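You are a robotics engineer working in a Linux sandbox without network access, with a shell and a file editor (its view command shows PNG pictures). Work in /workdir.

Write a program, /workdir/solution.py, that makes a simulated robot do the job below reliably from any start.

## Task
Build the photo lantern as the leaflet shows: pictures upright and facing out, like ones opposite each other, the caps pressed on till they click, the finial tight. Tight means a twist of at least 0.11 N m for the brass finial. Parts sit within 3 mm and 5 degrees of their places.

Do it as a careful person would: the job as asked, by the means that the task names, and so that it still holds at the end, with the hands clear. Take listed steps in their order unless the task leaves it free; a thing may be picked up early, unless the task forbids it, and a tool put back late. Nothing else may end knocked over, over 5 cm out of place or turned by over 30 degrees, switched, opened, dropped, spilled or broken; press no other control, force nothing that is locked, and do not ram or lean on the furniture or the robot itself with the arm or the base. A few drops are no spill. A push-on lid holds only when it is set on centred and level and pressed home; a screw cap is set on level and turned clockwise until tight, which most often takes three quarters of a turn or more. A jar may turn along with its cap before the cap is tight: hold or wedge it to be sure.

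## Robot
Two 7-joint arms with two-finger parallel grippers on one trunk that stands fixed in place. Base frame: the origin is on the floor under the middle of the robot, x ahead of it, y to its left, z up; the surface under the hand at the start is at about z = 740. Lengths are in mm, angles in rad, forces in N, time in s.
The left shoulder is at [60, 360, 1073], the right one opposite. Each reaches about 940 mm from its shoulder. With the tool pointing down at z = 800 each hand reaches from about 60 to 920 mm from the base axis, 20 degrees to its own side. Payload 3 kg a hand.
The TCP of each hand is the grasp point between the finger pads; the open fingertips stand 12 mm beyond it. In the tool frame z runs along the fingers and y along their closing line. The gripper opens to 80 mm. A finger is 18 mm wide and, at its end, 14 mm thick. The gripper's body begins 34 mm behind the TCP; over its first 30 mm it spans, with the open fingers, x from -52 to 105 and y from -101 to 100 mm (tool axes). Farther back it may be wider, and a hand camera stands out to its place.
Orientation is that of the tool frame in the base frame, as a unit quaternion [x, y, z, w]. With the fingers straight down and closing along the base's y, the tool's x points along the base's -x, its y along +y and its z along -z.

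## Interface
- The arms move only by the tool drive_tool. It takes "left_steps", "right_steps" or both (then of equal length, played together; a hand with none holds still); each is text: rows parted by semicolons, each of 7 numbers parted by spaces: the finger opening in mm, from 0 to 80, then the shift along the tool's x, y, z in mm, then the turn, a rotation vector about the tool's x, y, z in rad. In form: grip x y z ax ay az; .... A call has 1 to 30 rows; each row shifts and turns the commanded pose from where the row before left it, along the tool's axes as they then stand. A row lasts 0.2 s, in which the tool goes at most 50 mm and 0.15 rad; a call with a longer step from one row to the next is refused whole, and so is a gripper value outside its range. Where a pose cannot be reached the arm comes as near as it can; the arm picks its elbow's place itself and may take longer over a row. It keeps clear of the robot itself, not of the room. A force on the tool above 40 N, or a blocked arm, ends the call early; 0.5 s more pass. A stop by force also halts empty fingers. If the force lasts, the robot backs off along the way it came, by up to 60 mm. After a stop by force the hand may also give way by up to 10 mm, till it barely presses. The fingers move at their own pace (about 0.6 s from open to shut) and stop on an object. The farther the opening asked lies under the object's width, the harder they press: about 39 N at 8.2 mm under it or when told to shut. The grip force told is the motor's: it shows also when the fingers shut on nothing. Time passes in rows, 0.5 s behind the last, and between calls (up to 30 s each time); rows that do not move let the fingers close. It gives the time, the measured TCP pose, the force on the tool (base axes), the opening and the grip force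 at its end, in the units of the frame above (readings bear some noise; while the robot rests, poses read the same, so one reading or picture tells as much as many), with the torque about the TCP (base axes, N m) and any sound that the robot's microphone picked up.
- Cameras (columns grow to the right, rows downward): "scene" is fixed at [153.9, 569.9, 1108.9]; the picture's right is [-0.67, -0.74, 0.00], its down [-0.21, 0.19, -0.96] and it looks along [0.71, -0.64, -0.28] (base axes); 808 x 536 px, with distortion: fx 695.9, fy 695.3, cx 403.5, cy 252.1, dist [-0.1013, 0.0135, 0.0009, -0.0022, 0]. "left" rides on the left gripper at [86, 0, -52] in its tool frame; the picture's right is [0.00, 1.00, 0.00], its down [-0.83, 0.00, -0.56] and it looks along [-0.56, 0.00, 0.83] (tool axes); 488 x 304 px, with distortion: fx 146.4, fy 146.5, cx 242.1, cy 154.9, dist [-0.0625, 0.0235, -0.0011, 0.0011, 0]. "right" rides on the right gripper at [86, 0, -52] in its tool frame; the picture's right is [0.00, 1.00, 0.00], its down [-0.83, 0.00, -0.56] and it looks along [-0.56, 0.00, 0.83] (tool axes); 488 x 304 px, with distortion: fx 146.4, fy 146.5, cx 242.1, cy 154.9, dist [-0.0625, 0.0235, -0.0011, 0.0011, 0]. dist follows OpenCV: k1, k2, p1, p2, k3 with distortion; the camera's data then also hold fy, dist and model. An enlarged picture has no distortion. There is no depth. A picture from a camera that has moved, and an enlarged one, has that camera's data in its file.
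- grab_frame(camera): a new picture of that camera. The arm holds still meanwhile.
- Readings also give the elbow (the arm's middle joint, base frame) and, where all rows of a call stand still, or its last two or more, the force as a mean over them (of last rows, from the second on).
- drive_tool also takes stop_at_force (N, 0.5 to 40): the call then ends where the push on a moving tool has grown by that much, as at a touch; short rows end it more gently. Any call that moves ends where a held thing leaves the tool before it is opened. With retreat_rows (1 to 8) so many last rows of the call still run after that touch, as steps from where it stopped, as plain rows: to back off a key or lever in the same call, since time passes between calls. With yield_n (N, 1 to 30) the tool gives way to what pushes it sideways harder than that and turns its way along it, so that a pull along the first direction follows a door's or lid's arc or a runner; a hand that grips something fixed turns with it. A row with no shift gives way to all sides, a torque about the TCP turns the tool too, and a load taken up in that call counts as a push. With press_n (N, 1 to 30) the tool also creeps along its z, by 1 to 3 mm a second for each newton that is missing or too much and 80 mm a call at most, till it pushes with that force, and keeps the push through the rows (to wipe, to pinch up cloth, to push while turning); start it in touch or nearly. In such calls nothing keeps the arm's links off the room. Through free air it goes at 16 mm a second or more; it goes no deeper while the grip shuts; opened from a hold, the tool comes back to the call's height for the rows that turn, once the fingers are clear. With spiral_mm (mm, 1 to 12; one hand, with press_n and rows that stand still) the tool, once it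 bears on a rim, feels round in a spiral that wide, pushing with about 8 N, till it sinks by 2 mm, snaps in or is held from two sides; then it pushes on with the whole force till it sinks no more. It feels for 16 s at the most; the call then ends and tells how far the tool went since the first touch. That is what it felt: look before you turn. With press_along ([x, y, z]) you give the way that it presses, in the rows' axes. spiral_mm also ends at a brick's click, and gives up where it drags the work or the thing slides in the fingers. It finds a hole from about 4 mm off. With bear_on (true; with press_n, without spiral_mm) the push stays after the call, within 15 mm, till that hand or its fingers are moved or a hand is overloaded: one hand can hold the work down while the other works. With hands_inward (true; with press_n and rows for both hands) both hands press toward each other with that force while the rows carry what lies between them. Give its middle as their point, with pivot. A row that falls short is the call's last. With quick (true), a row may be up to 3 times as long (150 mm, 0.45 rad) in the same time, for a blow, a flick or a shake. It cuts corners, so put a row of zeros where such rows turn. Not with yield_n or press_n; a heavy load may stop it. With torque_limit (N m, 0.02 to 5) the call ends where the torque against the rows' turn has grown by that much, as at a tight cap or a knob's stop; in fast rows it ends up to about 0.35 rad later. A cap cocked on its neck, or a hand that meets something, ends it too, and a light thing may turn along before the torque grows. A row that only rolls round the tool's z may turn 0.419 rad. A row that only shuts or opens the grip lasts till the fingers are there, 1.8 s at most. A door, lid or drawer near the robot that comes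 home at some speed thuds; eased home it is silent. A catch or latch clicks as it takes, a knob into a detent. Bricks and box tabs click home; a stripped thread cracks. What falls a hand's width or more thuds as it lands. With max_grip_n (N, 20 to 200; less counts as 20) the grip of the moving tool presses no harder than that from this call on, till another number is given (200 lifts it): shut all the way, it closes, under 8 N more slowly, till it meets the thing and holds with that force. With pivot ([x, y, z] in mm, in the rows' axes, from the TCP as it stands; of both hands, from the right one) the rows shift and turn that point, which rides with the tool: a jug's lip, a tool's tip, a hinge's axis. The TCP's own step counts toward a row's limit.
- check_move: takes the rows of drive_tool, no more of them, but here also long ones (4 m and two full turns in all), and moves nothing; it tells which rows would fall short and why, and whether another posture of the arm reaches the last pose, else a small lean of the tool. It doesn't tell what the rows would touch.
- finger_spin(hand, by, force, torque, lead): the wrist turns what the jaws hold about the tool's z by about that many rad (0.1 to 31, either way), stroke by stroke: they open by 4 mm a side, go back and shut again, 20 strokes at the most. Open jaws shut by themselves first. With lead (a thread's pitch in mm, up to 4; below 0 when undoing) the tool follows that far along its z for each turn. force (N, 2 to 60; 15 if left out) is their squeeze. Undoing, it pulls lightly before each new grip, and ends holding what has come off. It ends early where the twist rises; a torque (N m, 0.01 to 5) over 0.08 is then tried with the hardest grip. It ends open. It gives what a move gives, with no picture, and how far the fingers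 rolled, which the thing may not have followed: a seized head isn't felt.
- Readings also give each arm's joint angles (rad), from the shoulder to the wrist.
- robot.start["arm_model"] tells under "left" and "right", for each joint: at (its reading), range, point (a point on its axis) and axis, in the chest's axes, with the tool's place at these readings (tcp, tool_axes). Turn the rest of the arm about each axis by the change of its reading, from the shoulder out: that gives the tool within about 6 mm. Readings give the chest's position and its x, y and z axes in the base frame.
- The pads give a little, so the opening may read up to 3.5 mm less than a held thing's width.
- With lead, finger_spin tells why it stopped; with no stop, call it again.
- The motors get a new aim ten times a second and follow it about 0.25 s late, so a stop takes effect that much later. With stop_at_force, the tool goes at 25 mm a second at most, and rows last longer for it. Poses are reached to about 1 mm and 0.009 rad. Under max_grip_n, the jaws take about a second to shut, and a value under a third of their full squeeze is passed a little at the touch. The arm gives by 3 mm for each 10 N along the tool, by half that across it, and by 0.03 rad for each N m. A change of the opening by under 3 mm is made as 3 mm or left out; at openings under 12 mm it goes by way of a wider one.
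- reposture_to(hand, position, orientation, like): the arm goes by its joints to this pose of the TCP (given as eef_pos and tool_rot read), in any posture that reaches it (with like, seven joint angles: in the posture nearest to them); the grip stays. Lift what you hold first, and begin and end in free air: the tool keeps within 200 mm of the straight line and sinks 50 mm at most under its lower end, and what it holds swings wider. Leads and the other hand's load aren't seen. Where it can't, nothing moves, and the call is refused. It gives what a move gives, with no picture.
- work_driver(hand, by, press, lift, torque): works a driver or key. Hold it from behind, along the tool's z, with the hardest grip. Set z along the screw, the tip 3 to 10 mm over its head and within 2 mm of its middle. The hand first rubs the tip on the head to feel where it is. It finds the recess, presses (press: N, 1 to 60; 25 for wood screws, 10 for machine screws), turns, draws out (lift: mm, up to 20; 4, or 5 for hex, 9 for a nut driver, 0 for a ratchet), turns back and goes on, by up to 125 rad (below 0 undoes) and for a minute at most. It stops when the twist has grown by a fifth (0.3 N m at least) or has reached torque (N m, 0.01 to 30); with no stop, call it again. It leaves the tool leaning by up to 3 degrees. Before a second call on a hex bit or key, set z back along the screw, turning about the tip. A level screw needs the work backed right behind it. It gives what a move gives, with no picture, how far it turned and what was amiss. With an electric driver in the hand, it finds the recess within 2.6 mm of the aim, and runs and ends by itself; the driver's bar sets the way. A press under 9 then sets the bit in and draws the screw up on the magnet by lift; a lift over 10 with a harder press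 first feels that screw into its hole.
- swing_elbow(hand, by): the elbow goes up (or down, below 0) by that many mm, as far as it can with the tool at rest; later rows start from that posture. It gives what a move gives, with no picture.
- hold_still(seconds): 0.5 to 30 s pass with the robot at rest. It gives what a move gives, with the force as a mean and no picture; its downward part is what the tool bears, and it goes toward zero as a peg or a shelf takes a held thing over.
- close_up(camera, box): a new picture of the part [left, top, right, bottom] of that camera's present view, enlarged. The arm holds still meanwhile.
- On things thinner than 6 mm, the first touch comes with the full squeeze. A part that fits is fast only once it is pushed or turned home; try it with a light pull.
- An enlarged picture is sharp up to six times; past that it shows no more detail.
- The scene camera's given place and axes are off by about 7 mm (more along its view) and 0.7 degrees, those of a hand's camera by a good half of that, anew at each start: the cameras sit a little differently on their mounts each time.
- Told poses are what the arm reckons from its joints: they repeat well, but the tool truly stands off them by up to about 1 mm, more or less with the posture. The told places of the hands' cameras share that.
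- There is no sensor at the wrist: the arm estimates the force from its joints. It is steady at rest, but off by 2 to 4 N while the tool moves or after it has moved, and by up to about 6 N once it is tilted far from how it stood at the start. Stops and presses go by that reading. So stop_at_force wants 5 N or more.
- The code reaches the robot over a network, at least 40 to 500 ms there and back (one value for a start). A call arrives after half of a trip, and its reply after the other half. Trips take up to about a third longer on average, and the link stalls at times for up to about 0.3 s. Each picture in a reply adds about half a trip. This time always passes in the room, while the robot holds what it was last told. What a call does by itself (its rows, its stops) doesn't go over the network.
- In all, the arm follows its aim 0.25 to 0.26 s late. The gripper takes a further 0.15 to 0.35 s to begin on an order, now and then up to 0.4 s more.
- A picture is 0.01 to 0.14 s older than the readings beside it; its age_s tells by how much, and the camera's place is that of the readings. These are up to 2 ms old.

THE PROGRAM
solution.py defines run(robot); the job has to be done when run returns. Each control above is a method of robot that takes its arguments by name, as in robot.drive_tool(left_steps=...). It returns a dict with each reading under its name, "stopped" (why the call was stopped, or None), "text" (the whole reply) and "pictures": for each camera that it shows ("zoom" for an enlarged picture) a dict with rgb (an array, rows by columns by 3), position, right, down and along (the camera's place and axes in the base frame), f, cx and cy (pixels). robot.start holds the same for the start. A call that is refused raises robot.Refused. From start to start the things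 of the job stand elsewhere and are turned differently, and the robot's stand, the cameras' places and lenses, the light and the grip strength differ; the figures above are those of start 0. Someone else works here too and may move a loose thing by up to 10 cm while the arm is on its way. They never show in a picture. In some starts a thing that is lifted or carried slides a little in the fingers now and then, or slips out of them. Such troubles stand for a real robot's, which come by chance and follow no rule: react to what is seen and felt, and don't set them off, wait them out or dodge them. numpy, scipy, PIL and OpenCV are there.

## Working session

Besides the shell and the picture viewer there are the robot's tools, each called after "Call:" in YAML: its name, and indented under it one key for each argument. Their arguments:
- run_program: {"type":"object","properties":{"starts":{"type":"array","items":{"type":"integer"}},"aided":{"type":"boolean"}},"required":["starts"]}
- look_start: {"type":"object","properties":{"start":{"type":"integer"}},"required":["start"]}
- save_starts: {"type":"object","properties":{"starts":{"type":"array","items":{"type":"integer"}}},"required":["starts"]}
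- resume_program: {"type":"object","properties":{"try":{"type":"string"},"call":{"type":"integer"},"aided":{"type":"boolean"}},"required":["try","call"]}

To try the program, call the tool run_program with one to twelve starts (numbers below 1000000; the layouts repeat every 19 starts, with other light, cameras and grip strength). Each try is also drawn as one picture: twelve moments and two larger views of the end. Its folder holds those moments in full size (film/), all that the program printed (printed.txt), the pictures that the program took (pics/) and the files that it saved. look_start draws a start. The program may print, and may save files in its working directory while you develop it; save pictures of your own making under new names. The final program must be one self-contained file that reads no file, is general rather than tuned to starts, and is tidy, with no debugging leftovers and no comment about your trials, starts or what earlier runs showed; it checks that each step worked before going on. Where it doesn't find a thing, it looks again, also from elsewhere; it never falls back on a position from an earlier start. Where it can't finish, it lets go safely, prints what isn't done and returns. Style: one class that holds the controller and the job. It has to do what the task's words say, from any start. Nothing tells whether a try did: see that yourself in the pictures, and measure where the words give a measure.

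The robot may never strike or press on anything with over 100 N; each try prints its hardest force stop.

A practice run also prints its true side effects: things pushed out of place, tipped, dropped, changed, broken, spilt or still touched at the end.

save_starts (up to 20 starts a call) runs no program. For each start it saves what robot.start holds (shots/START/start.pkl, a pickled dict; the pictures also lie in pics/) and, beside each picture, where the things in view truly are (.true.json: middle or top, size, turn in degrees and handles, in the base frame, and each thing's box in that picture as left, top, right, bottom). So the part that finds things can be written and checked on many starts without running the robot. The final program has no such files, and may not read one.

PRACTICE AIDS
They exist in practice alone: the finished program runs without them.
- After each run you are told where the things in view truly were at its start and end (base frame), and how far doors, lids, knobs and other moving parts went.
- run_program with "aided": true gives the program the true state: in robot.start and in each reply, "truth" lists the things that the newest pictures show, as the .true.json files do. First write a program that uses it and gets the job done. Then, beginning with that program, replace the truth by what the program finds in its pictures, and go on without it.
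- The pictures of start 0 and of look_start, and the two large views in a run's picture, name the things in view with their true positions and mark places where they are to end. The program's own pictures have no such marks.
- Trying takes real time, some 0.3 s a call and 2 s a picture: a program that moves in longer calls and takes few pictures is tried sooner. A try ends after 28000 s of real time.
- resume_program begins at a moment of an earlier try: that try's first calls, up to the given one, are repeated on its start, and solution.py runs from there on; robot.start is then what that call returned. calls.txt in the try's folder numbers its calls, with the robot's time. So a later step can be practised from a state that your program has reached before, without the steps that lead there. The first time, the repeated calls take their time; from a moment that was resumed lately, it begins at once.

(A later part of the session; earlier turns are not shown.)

Call:
run_program:
  starts: [221,222,223,224,225,226,227,228,229,230,231,232]

```text
start 221: the program ran to its end; ended at 1366 s after 920 calls; force stops 0; side effects: none; picture: runs/056_start221/film.png
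truly, at the start (base frame, mm): lantern base middle [762.0, 5.0, 804.0], turned -74.0 degrees; battery tea light middle [648.0, 155.0, 760.0], turned -162.0 degrees; diffuser tube middle [648.0, 264.0, 775.0], turned 175.0 degrees; top frame middle [692.0, -301.0, 752.0], turned -89.0 degrees; lantern roof middle [741.0, -159.0, 766.0], turned -86.0 degrees; corner post middle [838.0, -150.0, 798.0], turned -93.0 degrees; dog picture pane middle [733.0, 291.0, 791.0], turned -82.0 degrees; corner post middle [836.0, -206.0, 798.0], turned -93.0 degrees; hills picture pane middle [748.0, 180.0, 791.0], turned -82.0 degrees; corner post middle [833.0, -262.0, 798.0], turned -93.0 degrees; dog picture pane middle [837.0, 192.0, 791.0], turned -82.0 degrees; corner post middle [831.0, -318.0, 798.0], turned -93.0 degrees; hills picture pane middle [822.0, 303.0, 791.0], turned -82.0 degrees; push cap middle [581.0, 91.0, 747.0], turned 175.0 degrees; push cap middle [618.0, 72.0, 747.0], turned 161.0 degrees; push cap middle [624.0, -13.0, 747.0], turned -147.0 degrees
truly, at the end (base frame, mm): lantern base middle [762.0, 5.0, 804.0], turned -74.0 degrees; battery tea light middle [762.0, 5.0, 784.0], turned 94.0 degrees; diffuser tube middle [763.0, 5.0, 799.0], turned 131.0 degrees; top frame middle [762.0, 5.0, 855.0], turned -75.0 degrees; lantern roof middle [762.0, 5.0, 878.0], turned -76.0 degrees; corner post middle [793.0, 60.0, 805.0], turned -74.0 degrees; dog picture pane middle [805.0, 17.0, 807.0], turned 105.0 degrees; corner post middle [731.0, -51.0, 805.0], turned -166.0 degrees; hills picture pane middle [774.0, -39.0, 807.0], turned 16.0 degrees; corner post middle [707.0, 37.0, 805.0], turned 15.0 degrees; dog picture pane middle [719.0,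 -6.0, 807.0], turned -74.0 degrees; corner post middle [818.0, -26.0, 805.0], turned 16.0 degrees; hills picture pane middle [750.0, 49.0, 807.0], turned -164.0 degrees; push cap middle [707.0, 37.0, 867.0], turned 173.0 degrees; push cap middle [793.0, 61.0, 867.0], turned 161.0 degrees; push cap middle [818.0, -26.0, 867.0], turned -176.0 degrees
Setback: the roof has slipped out.
The lantern is built.

start 222: the program ran to its end; ended at 1073 s after 916 calls; force stops 0; side effects: none; picture: runs/056_start222/film.png
truly, at the start (base frame, mm): lantern base middle [708.0, 31.0, 804.0], turned -92.0 degrees; battery tea light middle [609.0, 181.0, 760.0], turned 166.0 degrees; diffuser tube middle [655.0, 266.0, 775.0], turned 161.0 degrees; top frame middle [717.0, -324.0, 752.0], turned -63.0 degrees; lantern roof middle [718.0, -104.0, 766.0], turned -76.0 degrees; corner post middle [846.0, -90.0, 798.0], turned -89.0 degrees; dog picture pane middle [743.0, 301.0, 791.0], turned -88.0 degrees; corner post middle [847.0, -146.0, 798.0], turned -89.0 degrees; hills picture pane middle [746.0, 189.0, 791.0], turned -88.0 degrees; corner post middle [848.0, -202.0, 798.0], turned -89.0 degrees; dog picture pane middle [836.0, 191.0, 791.0], turned -88.0 degrees; corner post middle [848.0, -258.0, 798.0], turned -89.0 degrees; hills picture pane middle [833.0, 303.0, 791.0], turned -88.0 degrees; push cap middle [670.0, 194.0, 747.0], turned 150.0 degrees; push cap middle [597.0, 100.0, 747.0], turned 141.0 degrees; push cap middle [583.0, 33.0, 747.0], turned 167.0 degrees
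truly, at the end (base frame, mm): lantern base middle [708.0, 31.0, 804.0], turned -92.0 degrees; battery tea light middle [709.0, 30.0, 784.0], turned 149.0 degrees; diffuser tube middle [708.0, 30.0, 799.0], turned 114.0 degrees; top frame middle [708.0, 30.0, 855.0], turned -3.0 degrees; lantern roof middle [707.0, 31.0, 878.0], turned -93.0 degrees; corner post middle [755.0, 73.0, 805.0], turned -92.0 degrees; dog picture pane middle [753.0, 29.0, 807.0], turned 87.0 degrees; corner post middle [661.0, -13.0, 805.0], turned -3.0 degrees; hills picture pane middle [711.0, 75.0, 807.0], turned 178.0 degrees; corner post middle [665.0, 78.0, 805.0], turned -2.0 degrees; dog picture pane middle [663.0, 32.0, 807.0], turned -92.0 degrees; corner post middle [751.0, -16.0, 805.0], turned -2.0 degrees; hills picture pane middle [706.0, -14.0, 807.0], turned -2.0 degrees; push cap middle [665.0, 78.0, 867.0], turned 162.0 degrees; push cap middle [751.0, -16.0, 867.0], turned 107.0 degrees; push cap middle [755.0, 74.0, 867.0], turned 104.0 degrees
Setback: the views of the base do not agree.
The lantern is built.

start 223: the program ran to its end; ended at 1090 s after 920 calls; force stops 0; side effects: none; picture: runs/056_start223/film.png
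truly, at the start (base frame, mm): lantern base middle [737.0, 7.0, 804.0], turned -88.0 degrees; battery tea light middle [648.0, 144.0, 760.0], turned -170.0 degrees; diffuser tube middle [607.0, 237.0, 775.0], turned -166.0 degrees; top frame middle [725.0, -311.0, 752.0], turned -62.0 degrees; lantern roof middle [777.0, -163.0, 766.0], turned -97.0 degrees; corner post middle [866.0, -10.0, 798.0], turned -83.0 degrees; dog picture pane middle [727.0, 260.0, 791.0], turned -90.0 degrees; corner post middle [873.0, -65.0, 798.0], turned -83.0 degrees; hills picture pane middle [728.0, 148.0, 791.0], turned -90.0 degrees; corner post middle [879.0, -121.0, 798.0], turned -83.0 degrees; dog picture pane middle [818.0, 148.0, 791.0], turned -90.0 degrees; corner post middle [886.0, -177.0, 798.0], turned -83.0 degrees; hills picture pane middle [817.0, 260.0, 791.0], turned -90.0 degrees; push cap middle [574.0, -1.0, 747.0], turned 171.0 degrees; push cap middle [629.0, 36.0, 747.0], turned 161.0 degrees; push cap middle [626.0, 82.0, 747.0], turned -151.0 degrees
truly, at the end (base frame, mm): lantern base middle [737.0, 7.0, 804.0], turned -88.0 degrees; battery tea light middle [737.0, 7.0, 784.0], turned 117.0 degrees; diffuser tube middle [738.0, 7.0, 799.0], turned -179.0 degrees; top frame middle [737.0, 7.0, 855.0], turned 1.0 degrees; lantern roof middle [737.0, 7.0, 878.0], turned -87.0 degrees; corner post middle [781.0, 53.0, 805.0], turned -89.0 degrees; dog picture pane middle [782.0, 8.0, 807.0], turned 91.0 degrees; corner post middle [690.0, 51.0, 805.0], turned -88.0 degrees; hills picture pane middle [737.0, -39.0, 807.0], turned 2.0 degrees; corner post middle [783.0, -37.0, 805.0], turned 4.0 degrees; dog picture pane middle [692.0, 6.0, 807.0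], turned -88.0 degrees; corner post middle [693.0, -40.0, 805.0], turned 1.0 degrees; hills picture pane middle [735.0, 52.0, 807.0], turned -179.0 degrees; push cap middle [783.0, -37.0, 867.0], turned 112.0 degrees; push cap middle [691.0, 51.0, 867.0], turned 118.0 degrees; push cap middle [781.0, 53.0, 867.0], turned -74.0 degrees
The lantern is built.

start 224: the program ran to its end; ended at 1245 s after 985 calls; force stops 0; side effects: none; picture: runs/056_start224/film.png
truly, at the start (base frame, mm): lantern base middle [766.0, 2.0, 804.0], turned -86.0 degrees; battery tea light middle [707.0, 170.0, 760.0], turned -144.0 degrees; diffuser tube middle [682.0, 282.0, 775.0], turned 175.0 degrees; top frame middle [676.0, -261.0, 752.0], turned -112.0 degrees; lantern roof middle [740.0, -128.0, 766.0], turned -90.0 degrees; corner post middle [859.0, -155.0, 798.0], turned -99.0 degrees; dog picture pane middle [810.0, 262.0, 791.0], turned -97.0 degrees; corner post middle [851.0, -211.0, 798.0], turned -99.0 degrees; hills picture pane middle [797.0, 151.0, 791.0], turned -97.0 degrees; corner post middle [842.0, -266.0, 798.0], turned -99.0 degrees; dog picture pane middle [887.0, 140.0, 791.0], turned -97.0 degrees; corner post middle [834.0, -321.0, 798.0], turned -99.0 degrees; hills picture pane middle [900.0, 252.0, 791.0], turned -97.0 degrees; push cap middle [701.0, 107.0, 747.0], turned 145.0 degrees; push cap middle [651.0, 82.0, 747.0], turned 164.0 degrees; push cap middle [656.0, -5.0, 747.0], turned 153.0 degrees
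truly, at the end (base frame, mm): lantern base middle [766.0, 2.0, 804.0], turned -86.0 degrees; battery tea light middle [766.0, 2.0, 784.0], turned -110.0 degrees; diffuser tube middle [767.0, 2.0, 799.0], turned -135.0 degrees; top frame middle [766.0, 2.0, 855.0], turned -86.0 degrees; lantern roof middle [766.0, 2.0, 878.0], turned -87.0 degrees; corner post middle [807.0, 51.0, 805.0], turned -85.0 degrees; dog picture pane middle [811.0, 5.0, 807.0], turned 94.0 degrees; corner post middle [814.0, -39.0, 805.0], turned -86.0 degrees; hills picture pane middle [769.0, -43.0, 807.0], turned 4.0 degrees; corner post middle [718.0, 44.0, 805.0], turned 4.0 degrees; dog picture pane middle [721.0, -2.0, 807.0], turned -85.0 degrees; corner post middle [724.0, -47.0, 805.0], turned -86.0 degrees; hills picture pane middle [762.0, 47.0, 807.0], turned -175.0 degrees; push cap middle [807.0, 50.0, 867.0], turned 178.0 degrees; push cap middle [718.0, 43.0, 867.0], turned 176.0 degrees; push cap middle [814.0, -39.0, 867.0], turned 126.0 degrees
Setback: the post has slipped out.
The lantern is built.

start 225: the program ran to its end; ended at 1030 s after 905 calls; force stops 0; side effects: none; picture: runs/056_start225/film.png
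truly, at the start (base frame, mm): lantern base middle [759.0, -2.0, 804.0], turned -94.0 degrees; battery tea light middle [626.0, 158.0, 760.0], turned 173.0 degrees; diffuser tube middle [627.0, 291.0, 775.0], turned -168.0 degrees; top frame middle [671.0, -270.0, 752.0], turned -89.0 degrees; lantern roof middle [754.0, -137.0, 766.0], turned -87.0 degrees; corner post middle [884.0, -129.0, 798.0], turned -103.0 degrees; dog picture pane middle [807.0, 310.0, 791.0], turned -119.0 degrees; corner post middle [872.0, -183.0, 798.0], turned -103.0 degrees; hills picture pane middle [752.0, 212.0, 791.0], turned -119.0 degrees; corner post middle [859.0, -238.0, 798.0], turned -103.0 degrees; dog picture pane middle [830.0, 168.0, 791.0], turned -119.0 degrees; corner post middle [846.0, -292.0, 798.0], turned -103.0 degrees; hills picture pane middle [885.0, 266.0, 791.0], turned -119.0 degrees; push cap middle [661.0, 10.0, 747.0], turned 167.0 degrees; push cap middle [603.0, 43.0, 747.0], turned -175.0 degrees; push cap middle [643.0, 89.0, 747.0], turned 168.0 degrees
truly, at the end (base frame, mm): lantern base middle [759.0, -2.0, 804.0], turned -94.0 degrees; battery tea light middle [760.0, -3.0, 784.0], turned -146.0 degrees; diffuser tube middle [760.0, -3.0, 799.0], turned -127.0 degrees; top frame middle [759.0, -3.0, 855.0], turned -95.0 degrees; lantern roof middle [759.0, -3.0, 878.0], turned -94.0 degrees; corner post middle [807.0, 39.0, 805.0], turned -94.0 degrees; dog picture pane middle [715.0, 0.0, 807.0], turned -94.0 degrees; corner post middle [801.0, -51.0, 805.0], turned -3.0 degrees; hills picture pane middle [757.0, -47.0, 807.0], turned -4.0 degrees; corner post middle [711.0, -44.0, 805.0], turned -5.0 degrees; dog picture pane middle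 [804.0, -6.0, 807.0], turned 86.0 degrees; corner post middle [718.0, 45.0, 805.0], turned -94.0 degrees; hills picture pane middle [762.0, 42.0, 807.0], turned 176.0 degrees; push cap middle [801.0, -50.0, 867.0], turned -131.0 degrees; push cap middle [711.0, -44.0, 867.0], turned 150.0 degrees; push cap middle [717.0, 45.0, 867.0], turned -162.0 degrees
The lantern is built.

start 226: the program ran to its end; ended at 1308 s after 1048 calls; force stops 0; side effects: none; picture: runs/056_start226/film.png
truly, at the start (base frame, mm): lantern base middle [709.0, 45.0, 804.0], turned -96.0 degrees; battery tea light middle [644.0, 169.0, 760.0], turned 169.0 degrees; diffuser tube middle [666.0, 268.0, 775.0], turned -170.0 degrees; top frame middle [701.0, -263.0, 752.0], turned -86.0 degrees; lantern roof middle [732.0, -120.0, 766.0], turned -91.0 degrees; corner post middle [839.0, -171.0, 798.0], turned -88.0 degrees; dog picture pane middle [782.0, 308.0, 791.0], turned -80.0 degrees; corner post middle [840.0, -227.0, 798.0], turned -88.0 degrees; hills picture pane middle [802.0, 198.0, 791.0], turned -80.0 degrees; corner post middle [842.0, -283.0, 798.0], turned -88.0 degrees; dog picture pane middle [891.0, 214.0, 791.0], turned -80.0 degrees; corner post middle [844.0, -339.0, 798.0], turned -88.0 degrees; hills picture pane middle [871.0, 324.0, 791.0], turned -80.0 degrees; push cap middle [723.0, 148.0, 747.0], turned -162.0 degrees; push cap middle [576.0, 73.0, 747.0], turned -174.0 degrees; push cap middle [610.0, 72.0, 747.0], turned 163.0 degrees
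truly, at the end (base frame, mm): lantern base middle [686.0, 36.0, 804.0], turned -92.0 degrees; battery tea light middle [686.0, 36.0, 784.0], turned 138.0 degrees; diffuser tube middle [686.0, 36.0, 799.0], turned 173.0 degrees; top frame middle [686.0, 36.0, 855.0], turned -92.0 degrees; lantern roof middle [686.0, 36.0, 878.0], turned -90.0 degrees; corner post middle [732.0, 80.0, 805.0], turned -92.0 degrees; dog picture pane middle [731.0, 36.0, 807.0], turned 88.0 degrees; corner post middle [729.0, -10.0, 805.0], turned -2.0 degrees; hills picture pane middle [684.0, -8.0, 807.0], turned -2.0 degrees; corner post middle [643.0, 83.0, 805.0], turned -2.0 degrees; dog picture pane middle [641.0, 37.0, 807.0], turned -92.0 degrees; corner post middle [639.0, -7.0, 805.0], turned -2.0 degrees; hills picture pane middle [688.0, 82.0, 807.0], turned 178.0 degrees; push cap middle [640.0, -7.0, 867.0], turned 5.0 degrees; push cap middle [643.0, 83.0, 867.0], turned 102.0 degrees; push cap middle [733.0, 80.0, 867.0], turned 100.0 degrees
Setback: the roof is not where it was.
The lantern is built.

start 227: the program ran to its end; ended at 1153 s after 874 calls; force stops 0; side effects: none; picture: runs/056_start227/film.png
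truly, at the start (base frame, mm): lantern base middle [731.0, 38.0, 804.0], turned -87.0 degrees; battery tea light middle [635.0, 167.0, 760.0], turned -175.0 degrees; diffuser tube middle [635.0, 256.0, 775.0], turned -168.0 degrees; top frame middle [770.0, -305.0, 752.0], turned -97.0 degrees; lantern roof middle [760.0, -102.0, 766.0], turned -97.0 degrees; corner post middle [882.0, -37.0, 798.0], turned -86.0 degrees; dog picture pane middle [761.0, 327.0, 791.0], turned -103.0 degrees; corner post middle [886.0, -93.0, 798.0], turned -86.0 degrees; hills picture pane middle [735.0, 218.0, 791.0], turned -103.0 degrees; corner post middle [890.0, -148.0, 798.0], turned -86.0 degrees; dog picture pane middle [823.0, 197.0, 791.0], turned -103.0 degrees; corner post middle [894.0, -204.0, 798.0], turned -86.0 degrees; hills picture pane middle [849.0, 306.0, 791.0], turned -103.0 degrees; push cap middle [630.0, 112.0, 747.0], turned 175.0 degrees; push cap middle [636.0, 29.0, 747.0], turned -176.0 degrees; push cap middle [630.0, -113.0, 747.0], turned -168.0 degrees
truly, at the end (base frame, mm): lantern base middle [732.0, 38.0, 804.0], turned -87.0 degrees; battery tea light middle [732.0, 38.0, 784.0], turned 143.0 degrees; diffuser tube middle [732.0, 38.0, 799.0], turned -179.0 degrees; top frame middle [731.0, 38.0, 855.0], turned -87.0 degrees; lantern roof middle [731.0, 38.0, 878.0], turned -87.0 degrees; corner post middle [779.0, -4.0, 805.0], turned 5.0 degrees; dog picture pane middle [777.0, 41.0, 807.0], turned 93.0 degrees; corner post middle [774.0, 86.0, 805.0], turned -86.0 degrees; hills picture pane middle [735.0, -7.0, 807.0], turned 3.0 degrees; corner post middle [684.0, 81.0, 805.0], turned -86.0 degrees; dog picture pane middle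 [686.0, 35.0, 807.0], turned -87.0 degrees; corner post middle [690.0, -9.0, 805.0], turned 3.0 degrees; hills picture pane middle [730.0, 84.0, 807.0], turned -177.0 degrees; push cap middle [684.0, 80.0, 867.0], turned 117.0 degrees; push cap middle [774.0, 86.0, 867.0], turned 126.0 degrees; push cap middle [689.0, -10.0, 867.0], turned -159.0 degrees
The lantern is built.

start 228: the program ran to its end; ended at 1156 s after 1050 calls; force stops 0; side effects: none; picture: runs/056_start228/film.png
truly, at the start (base frame, mm): lantern base middle [760.0, 23.0, 804.0], turned -94.0 degrees; battery tea light middle [678.0, 147.0, 760.0], turned -170.0 degrees; diffuser tube middle [638.0, 288.0, 775.0], turned -160.0 degrees; top frame middle [718.0, -317.0, 752.0], turned -74.0 degrees; lantern roof middle [755.0, -146.0, 766.0], turned -112.0 degrees; corner post middle [868.0, -92.0, 798.0], turned -87.0 degrees; dog picture pane middle [747.0, 311.0, 791.0], turned -89.0 degrees; corner post middle [871.0, -148.0, 798.0], turned -87.0 degrees; hills picture pane middle [749.0, 199.0, 791.0], turned -89.0 degrees; corner post middle [873.0, -204.0, 798.0], turned -87.0 degrees; dog picture pane middle [839.0, 200.0, 791.0], turned -89.0 degrees; corner post middle [876.0, -260.0, 798.0], turned -87.0 degrees; hills picture pane middle [837.0, 312.0, 791.0], turned -89.0 degrees; push cap middle [650.0, 65.0, 747.0], turned 170.0 degrees; push cap middle [603.0, 85.0, 747.0], turned 170.0 degrees; push cap middle [641.0, -40.0, 747.0], turned 147.0 degrees
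truly, at the end (base frame, mm): lantern base middle [759.0, 22.0, 804.0], turned -95.0 degrees; battery tea light middle [759.0, 21.0, 784.0], turned 126.0 degrees; diffuser tube middle [760.0, 22.0, 799.0], turned 165.0 degrees; top frame middle [759.0, 22.0, 855.0], turned -96.0 degrees; lantern roof middle [759.0, 21.0, 878.0], turned -95.0 degrees; corner post middle [808.0, 63.0, 805.0], turned -95.0 degrees; dog picture pane middle [803.0, 18.0, 807.0], turned 84.0 degrees; corner post middle [799.0, -27.0, 805.0], turned -5.0 degrees; hills picture pane middle [764.0, 67.0, 807.0], turned 175.0 degrees; corner post middle [710.0, -19.0, 805.0], turned -3.0 degrees; dog picture pane middle [714.0, 25.0, 807.0], turned -95.0 degrees; corner post middle [718.0, 70.0, 805.0], turned -95.0 degrees; hills picture pane middle [755.0, -23.0, 807.0], turned -5.0 degrees; push cap middle [808.0, 63.0, 867.0], turned 170.0 degrees; push cap middle [718.0, 71.0, 867.0], turned 176.0 degrees; push cap middle [800.0, -27.0, 867.0], turned 109.0 degrees
Setback: the light is not where it was.
The lantern is built.

start 229: the program ran to its end; ended at 1226 s after 906 calls; force stops 0; side effects: none; picture: runs/056_start229/film.png
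truly, at the start (base frame, mm): lantern base middle [719.0, 31.0, 804.0], turned -91.0 degrees; battery tea light middle [605.0, 171.0, 760.0], turned -166.0 degrees; diffuser tube middle [651.0, 264.0, 775.0], turned -147.0 degrees; top frame middle [745.0, -329.0, 752.0], turned -99.0 degrees; lantern roof middle [724.0, -103.0, 766.0], turned -96.0 degrees; corner post middle [857.0, -4.0, 798.0], turned -80.0 degrees; dog picture pane middle [751.0, 344.0, 791.0], turned -88.0 degrees; corner post middle [866.0, -60.0, 798.0], turned -80.0 degrees; hills picture pane middle [755.0, 232.0, 791.0], turned -88.0 degrees; corner post middle [875.0, -115.0, 798.0], turned -80.0 degrees; dog picture pane middle [845.0, 236.0, 791.0], turned -88.0 degrees; corner post middle [884.0, -170.0, 798.0], turned -80.0 degrees; hills picture pane middle [841.0, 347.0, 791.0], turned -88.0 degrees; push cap middle [597.0, 77.0, 747.0], turned -161.0 degrees; push cap middle [597.0, 117.0, 747.0], turned 177.0 degrees; push cap middle [596.0, -10.0, 747.0], turned -177.0 degrees
truly, at the end (base frame, mm): lantern base middle [719.0, 32.0, 804.0], turned -92.0 degrees; battery tea light middle [720.0, 32.0, 784.0], turned -139.0 degrees; diffuser tube middle [720.0, 31.0, 799.0], turned -179.0 degrees; top frame middle [719.0, 32.0, 855.0], turned -92.0 degrees; lantern roof middle [719.0, 32.0, 878.0], turned -91.0 degrees; corner post middle [765.0, 76.0, 805.0], turned -93.0 degrees; dog picture pane middle [764.0, 31.0, 807.0], turned 88.0 degrees; corner post middle [675.0, 78.0, 805.0], turned -90.0 degrees; hills picture pane middle [719.0, -13.0, 807.0], turned -2.0 degrees; corner post middle [673.0, -12.0, 805.0], turned -1.0 degrees; dog picture pane middle [675.0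, 33.0, 807.0], turned -91.0 degrees; corner post middle [763.0, -14.0, 805.0], turned -1.0 degrees; hills picture pane middle [721.0, 78.0, 807.0], turned 179.0 degrees; push cap middle [765.0, 76.0, 867.0], turned 154.0 degrees; push cap middle [675.0, 78.0, 867.0], turned -154.0 degrees; push cap middle [673.0, -12.0, 867.0], turned -179.0 degrees
Setback: the light is not where it was.
The lantern is built.

start 230: the program ran to its end; ended at 1355 s after 925 calls; force stops 0; side effects: none; picture: runs/056_start230/film.png
truly, at the start (base frame, mm): lantern base middle [714.0, 31.0, 804.0], turned -75.0 degrees; battery tea light middle [615.0, 150.0, 760.0], turned 175.0 degrees; diffuser tube middle [674.0, 252.0, 775.0], turned -149.0 degrees; top frame middle [698.0, -275.0, 752.0], turned -100.0 degrees; lantern roof middle [733.0, -156.0, 766.0], turned -90.0 degrees; corner post middle [834.0, -147.0, 798.0], turned -94.0 degrees; dog picture pane middle [764.0, 304.0, 791.0], turned -84.0 degrees; corner post middle [830.0, -203.0, 798.0], turned -94.0 degrees; hills picture pane middle [775.0, 193.0, 791.0], turned -84.0 degrees; corner post middle [826.0, -259.0, 798.0], turned -94.0 degrees; dog picture pane middle [864.0, 201.0, 791.0], turned -84.0 degrees; corner post middle [822.0, -315.0, 798.0], turned -94.0 degrees; hills picture pane middle [854.0, 313.0, 791.0], turned -84.0 degrees; push cap middle [678.0, 174.0, 747.0], turned -173.0 degrees; push cap middle [676.0, 141.0, 747.0], turned -164.0 degrees; push cap middle [672.0, -73.0, 747.0], turned -175.0 degrees
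truly, at the end (base frame, mm): lantern base middle [714.0, 30.0, 804.0], turned -76.0 degrees; battery tea light middle [715.0, 29.0, 784.0], turned 160.0 degrees; diffuser tube middle [715.0, 29.0, 799.0], turned 165.0 degrees; top frame middle [714.0, 29.0, 855.0], turned -76.0 degrees; lantern roof middle [714.0, 29.0, 878.0], turned -75.0 degrees; corner post middle [659.0, 62.0, 805.0], turned 13.0 degrees; dog picture pane middle [758.0, 40.0, 807.0], turned 104.0 degrees; corner post middle [769.0, -3.0, 805.0], turned -165.0 degrees; hills picture pane middle [703.0, 73.0, 807.0], turned -166.0 degrees; corner post middle [681.0, -25.0, 805.0], turned -76.0 degrees; dog picture pane middle [671.0, 19.0, 807.0], turned -76.0 degrees; corner post middle [747.0, 84.0, 805.0], turned 14.0 degrees; hills picture pane middle [726.0, -14.0, 807.0], turned 14.0 degrees; push cap middle [747.0, 85.0, 867.0], turned 170.0 degrees; push cap middle [659.0, 62.0, 867.0], turned -165.0 degrees; push cap middle [769.0, -3.0, 867.0], turned 141.0 degrees
The lantern is built.

start 231: the program ran to its end; ended at 1238 s after 1047 calls; force stops 0; side effects: none; picture: runs/056_start231/film.png
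truly, at the start (base frame, mm): lantern base middle [714.0, 22.0, 804.0], turned -103.0 degrees; battery tea light middle [672.0, 150.0, 760.0], turned 176.0 degrees; diffuser tube middle [671.0, 234.0, 775.0], turned -173.0 degrees; top frame middle [689.0, -274.0, 752.0], turned -116.0 degrees; lantern roof middle [737.0, -119.0, 766.0], turned -86.0 degrees; corner post middle [906.0, -63.0, 798.0], turned -108.0 degrees; dog picture pane middle [766.0, 284.0, 791.0], turned -69.0 degrees; corner post middle [888.0, -116.0, 798.0], turned -108.0 degrees; hills picture pane middle [806.0, 180.0, 791.0], turned -69.0 degrees; corner post middle [871.0, -170.0, 798.0], turned -108.0 degrees; dog picture pane middle [890.0, 212.0, 791.0], turned -69.0 degrees; corner post middle [853.0, -223.0, 798.0], turned -108.0 degrees; hills picture pane middle [850.0, 316.0, 791.0], turned -69.0 degrees; push cap middle [601.0, 99.0, 747.0], turned 173.0 degrees; push cap middle [574.0, 38.0, 747.0], turned -175.0 degrees; push cap middle [599.0, -5.0, 747.0], turned 173.0 degrees
truly, at the end (base frame, mm): lantern base middle [714.0, 22.0, 804.0], turned -103.0 degrees; battery tea light middle [715.0, 21.0, 784.0], turned 118.0 degrees; diffuser tube middle [715.0, 22.0, 799.0], turned 130.0 degrees; top frame middle [714.0, 22.0, 855.0], turned -104.0 degrees; lantern roof middle [714.0, 22.0, 878.0], turned -103.0 degrees; corner post middle [768.0, 56.0, 805.0], turned -103.0 degrees; dog picture pane middle [757.0, 12.0, 807.0], turned 77.0 degrees; corner post middle [680.0, 77.0, 805.0], turned 167.0 degrees; hills picture pane middle [704.0, -22.0, 807.0], turned -13.0 degrees; corner post middle [660.0, -12.0, 805.0], turned -13.0 degrees; dog picture pane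 middle [670.0, 32.0, 807.0], turned -103.0 degrees; corner post middle [748.0, -31.0, 805.0], turned -101.0 degrees; hills picture pane middle [725.0, 66.0, 807.0], turned 167.0 degrees; push cap middle [768.0, 56.0, 867.0], turned 130.0 degrees; push cap middle [680.0, 76.0, 867.0], turned 172.0 degrees; push cap middle [660.0, -12.0, 867.0], turned -109.0 degrees
Setback: the post has slipped out.
Setback: the roof is not where it was.
Setback: the finial has slipped out.
The lantern is built.

start 232: the program ran to its end; ended at 1342 s after 934 calls; force stops 0; side effects: none; picture: runs/056_start232/film.png
truly, at the start (base frame, mm): lantern base middle [763.0, 20.0, 804.0], turned -59.0 degrees; battery tea light middle [666.0, 213.0, 760.0], turned -168.0 degrees; diffuser tube middle [658.0, 301.0, 775.0], turned 176.0 degrees; top frame middle [675.0, -298.0, 752.0], turned -82.0 degrees; lantern roof middle [707.0, -161.0, 766.0], turned -87.0 degrees; corner post middle [841.0, -159.0, 798.0], turned -96.0 degrees; dog picture pane middle [779.0, 309.0, 791.0], turned -89.0 degrees; corner post middle [835.0, -215.0, 798.0], turned -96.0 degrees; hills picture pane middle [780.0, 197.0, 791.0], turned -89.0 degrees; corner post middle [829.0, -271.0, 798.0], turned -96.0 degrees; dog picture pane middle [870.0, 198.0, 791.0], turned -89.0 degrees; corner post middle [823.0, -326.0, 798.0], turned -96.0 degrees; hills picture pane middle [869.0, 310.0, 791.0], turned -89.0 degrees; push cap middle [644.0, 91.0, 747.0], turned 162.0 degrees; push cap middle [649.0, -78.0, 747.0], turned -168.0 degrees; push cap middle [635.0, 1.0, 747.0], turned 150.0 degrees
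truly, at the end (base frame, mm): lantern base middle [763.0, 20.0, 804.0], turned -59.0 degrees; battery tea light middle [763.0, 20.0, 784.0], turned 177.0 degrees; diffuser tube middle [764.0, 20.0, 799.0], turned 162.0 degrees; top frame middle [763.0, 20.0, 855.0], turned -60.0 degrees; lantern roof middle [763.0, 20.0, 878.0], turned -59.0 degrees; corner post middle [825.0, 4.0, 805.0], turned -60.0 degrees; dog picture pane middle [801.0, 43.0, 807.0], turned 121.0 degrees; corner post middle [701.0, 36.0, 805.0], turned -59.0 degrees; hills picture pane middle [786.0, -19.0, 807.0], turned 31.0 degrees; corner post middle [748.0, -42.0, 805.0], turned -149.0 degrees; dog picture pane middle [724.0, -3.0, 807.0], turned -59.0 degrees; corner post middle [778.0, 82.0, 805.0], turned 31.0 degrees; hills picture pane middle [739.0, 59.0, 807.0], turned -149.0 degrees; push cap middle [701.0, 36.0, 867.0], turned 178.0 degrees; push cap middle [747.0, -41.0, 867.0], turned -166.0 degrees; push cap middle [825.0, 5.0, 867.0], turned 150.0 degrees
The lantern is built.
```

```bash
cd /workdir; cat dev/ends.py; python3 dev/ends.py 056; cmp solution.py dev/bak8/solution_054.py && echo same; cmp solution.py runs/056_start232/solution.py && echo same_as_run
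```

```text
import sys,glob,cv2,numpy as np
ims=[]
for d in sorted(glob.glob(f'/workdir/runs/{sys.argv[1]}_start*')):
    im=cv2.imread(sorted(glob.glob(d+'/film/*.png'))[-1])
    hsv=cv2.cvtColor(im,cv2.COLOR_BGR2HSV)
    c=im[130:306,200:424];c=cv2.resize(c,(392,308),interpolation=cv2.INTER_CUBIC)
    cv2.putText(c,d.split('start')[-1],(4,18),0,.6,(0,0,255),2);ims.append(c)
while len(ims)%4:ims.append(ims[0]*0)
cv2.imwrite('/tmp/a.png',np.vstack([np.hstack(ims[i:i+4]) for i in range(0,len(ims),4)]))
same
same_as_run
```

View /tmp/a.png

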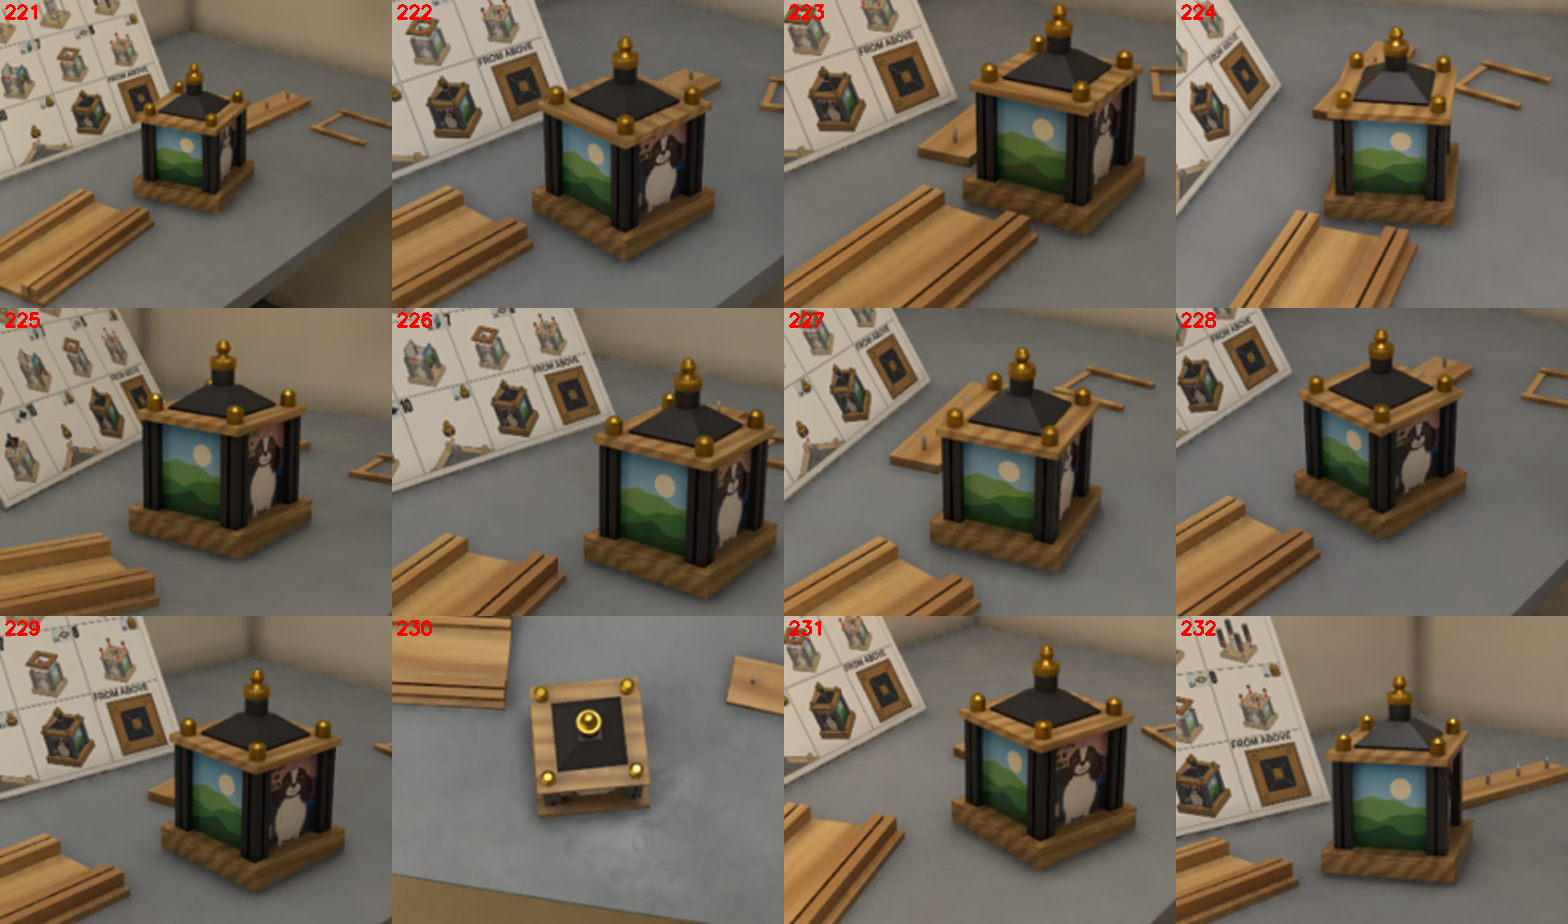

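```bash
cd /workdir; python3 - <<'E'
import cv2,glob,numpy as np
out=[]
for s in (229,231):
    im=cv2.imread(f'runs/056_start{s}/film.png'); print(im.shape)
    h=im.shape[0]
    out.append(im[int(h*0.55):])
w=min(o.shape[1] for o in out)
cv2.imwrite('/tmp/b.png',np.vstack([o[:,:w] for o in out]))
E
ls runs/056_start229/pics | tail -8; grep -n "open(\|truth\|pickle\|imwrite\|imread\|^class \|^def run\|^import\|^from" solution.py; grep -n -i "#.*\(trial\|earlier run\|start [0-9]\|debug\)" solution.py
```

```text
(1000, 1280, 3)
(1000, 1280, 3)
957_zoom.json
957_zoom.png
958_zoom.json
958_zoom.png
959_zoom.json
959_zoom.png
960_zoom.json
960_zoom.png
2:import contextlib
3:import functools
4:import itertools
5:import math
6:import operator
7:from types import SimpleNamespace as Record
9:import cv2
10:import numpy as np
11:from scipy import ndimage
12:from scipy.optimize import least_squares, linear_sum_assignment
13:from scipy.spatial import KDTree
14:from scipy.spatial.distance import cdist
15:from scipy.spatial.transform import Rotation
799:class LanternBuilder:
2410:def run(robot):
```

View /tmp/b.png

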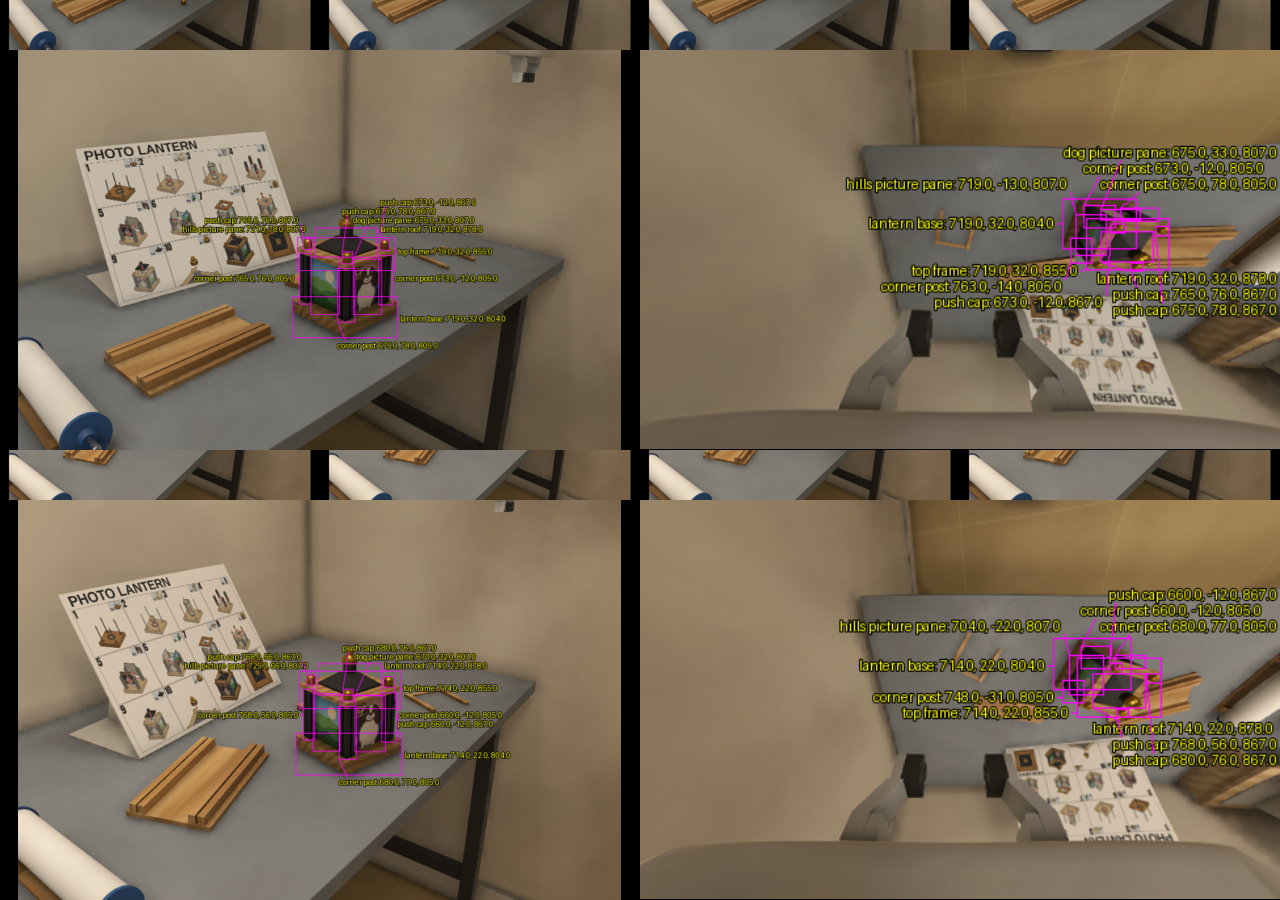

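```bash
cd /workdir; python3 - <<'E'
import cv2,glob,numpy as np,re
rows=[]
for s in (229,231):
    fs=sorted(glob.glob(f'runs/056_start{s}/pics/*.png'),key=lambda f:int(re.search(r'/(\d+)_',f.split('pics')[1]).group(1)))[-4:]
    print(fs)
    r=[]
    for f in fs:
        im=cv2.imread(f); k=min(380/im.shape[1],300/im.shape[0]); im=cv2.resize(im,None,fx=k,fy=k,interpolation=cv2.INTER_AREA)
        c=np.zeros((300,380,3),np.uint8); c[:im.shape[0],:im.shape[1]]=im[:300,:380]
        cv2.putText(c,f'{s} '+f.split('/')[-1],(4,18),0,.5,(0,0,255),2); r.append(c)
    rows.append(np.hstack(r))
cv2.imwrite('/tmp/b.png',np.vstack(rows))
E
for s in 229 231; do grep -ci click runs/056_start$s/calls.txt; done; tail -3 runs/056_start229/calls.txt | cut -c1-200
```

```text
['runs/056_start229/pics/957_zoom.png', 'runs/056_start229/pics/958_zoom.png', 'runs/056_start229/pics/959_zoom.png', 'runs/056_start229/pics/960_zoom.png']
['runs/056_start231/pics/1098_zoom.png', 'runs/056_start231/pics/1099_zoom.png', 'runs/056_start231/pics/1100_zoom.png', 'runs/056_start231/pics/1101_zoom.png']
0
0
904 1222.2 s reposture_to
905 1223.9 s reposture_to
906 1226.2 s reposture_to
```

View /tmp/b.png

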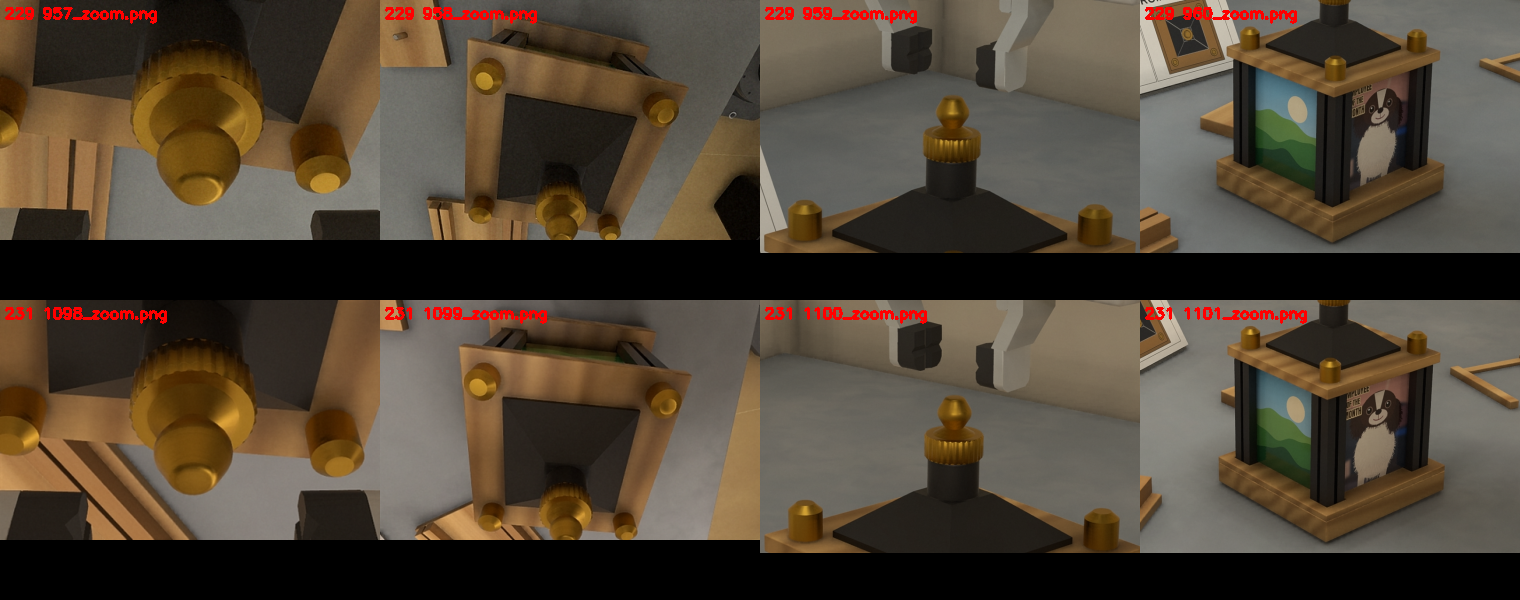

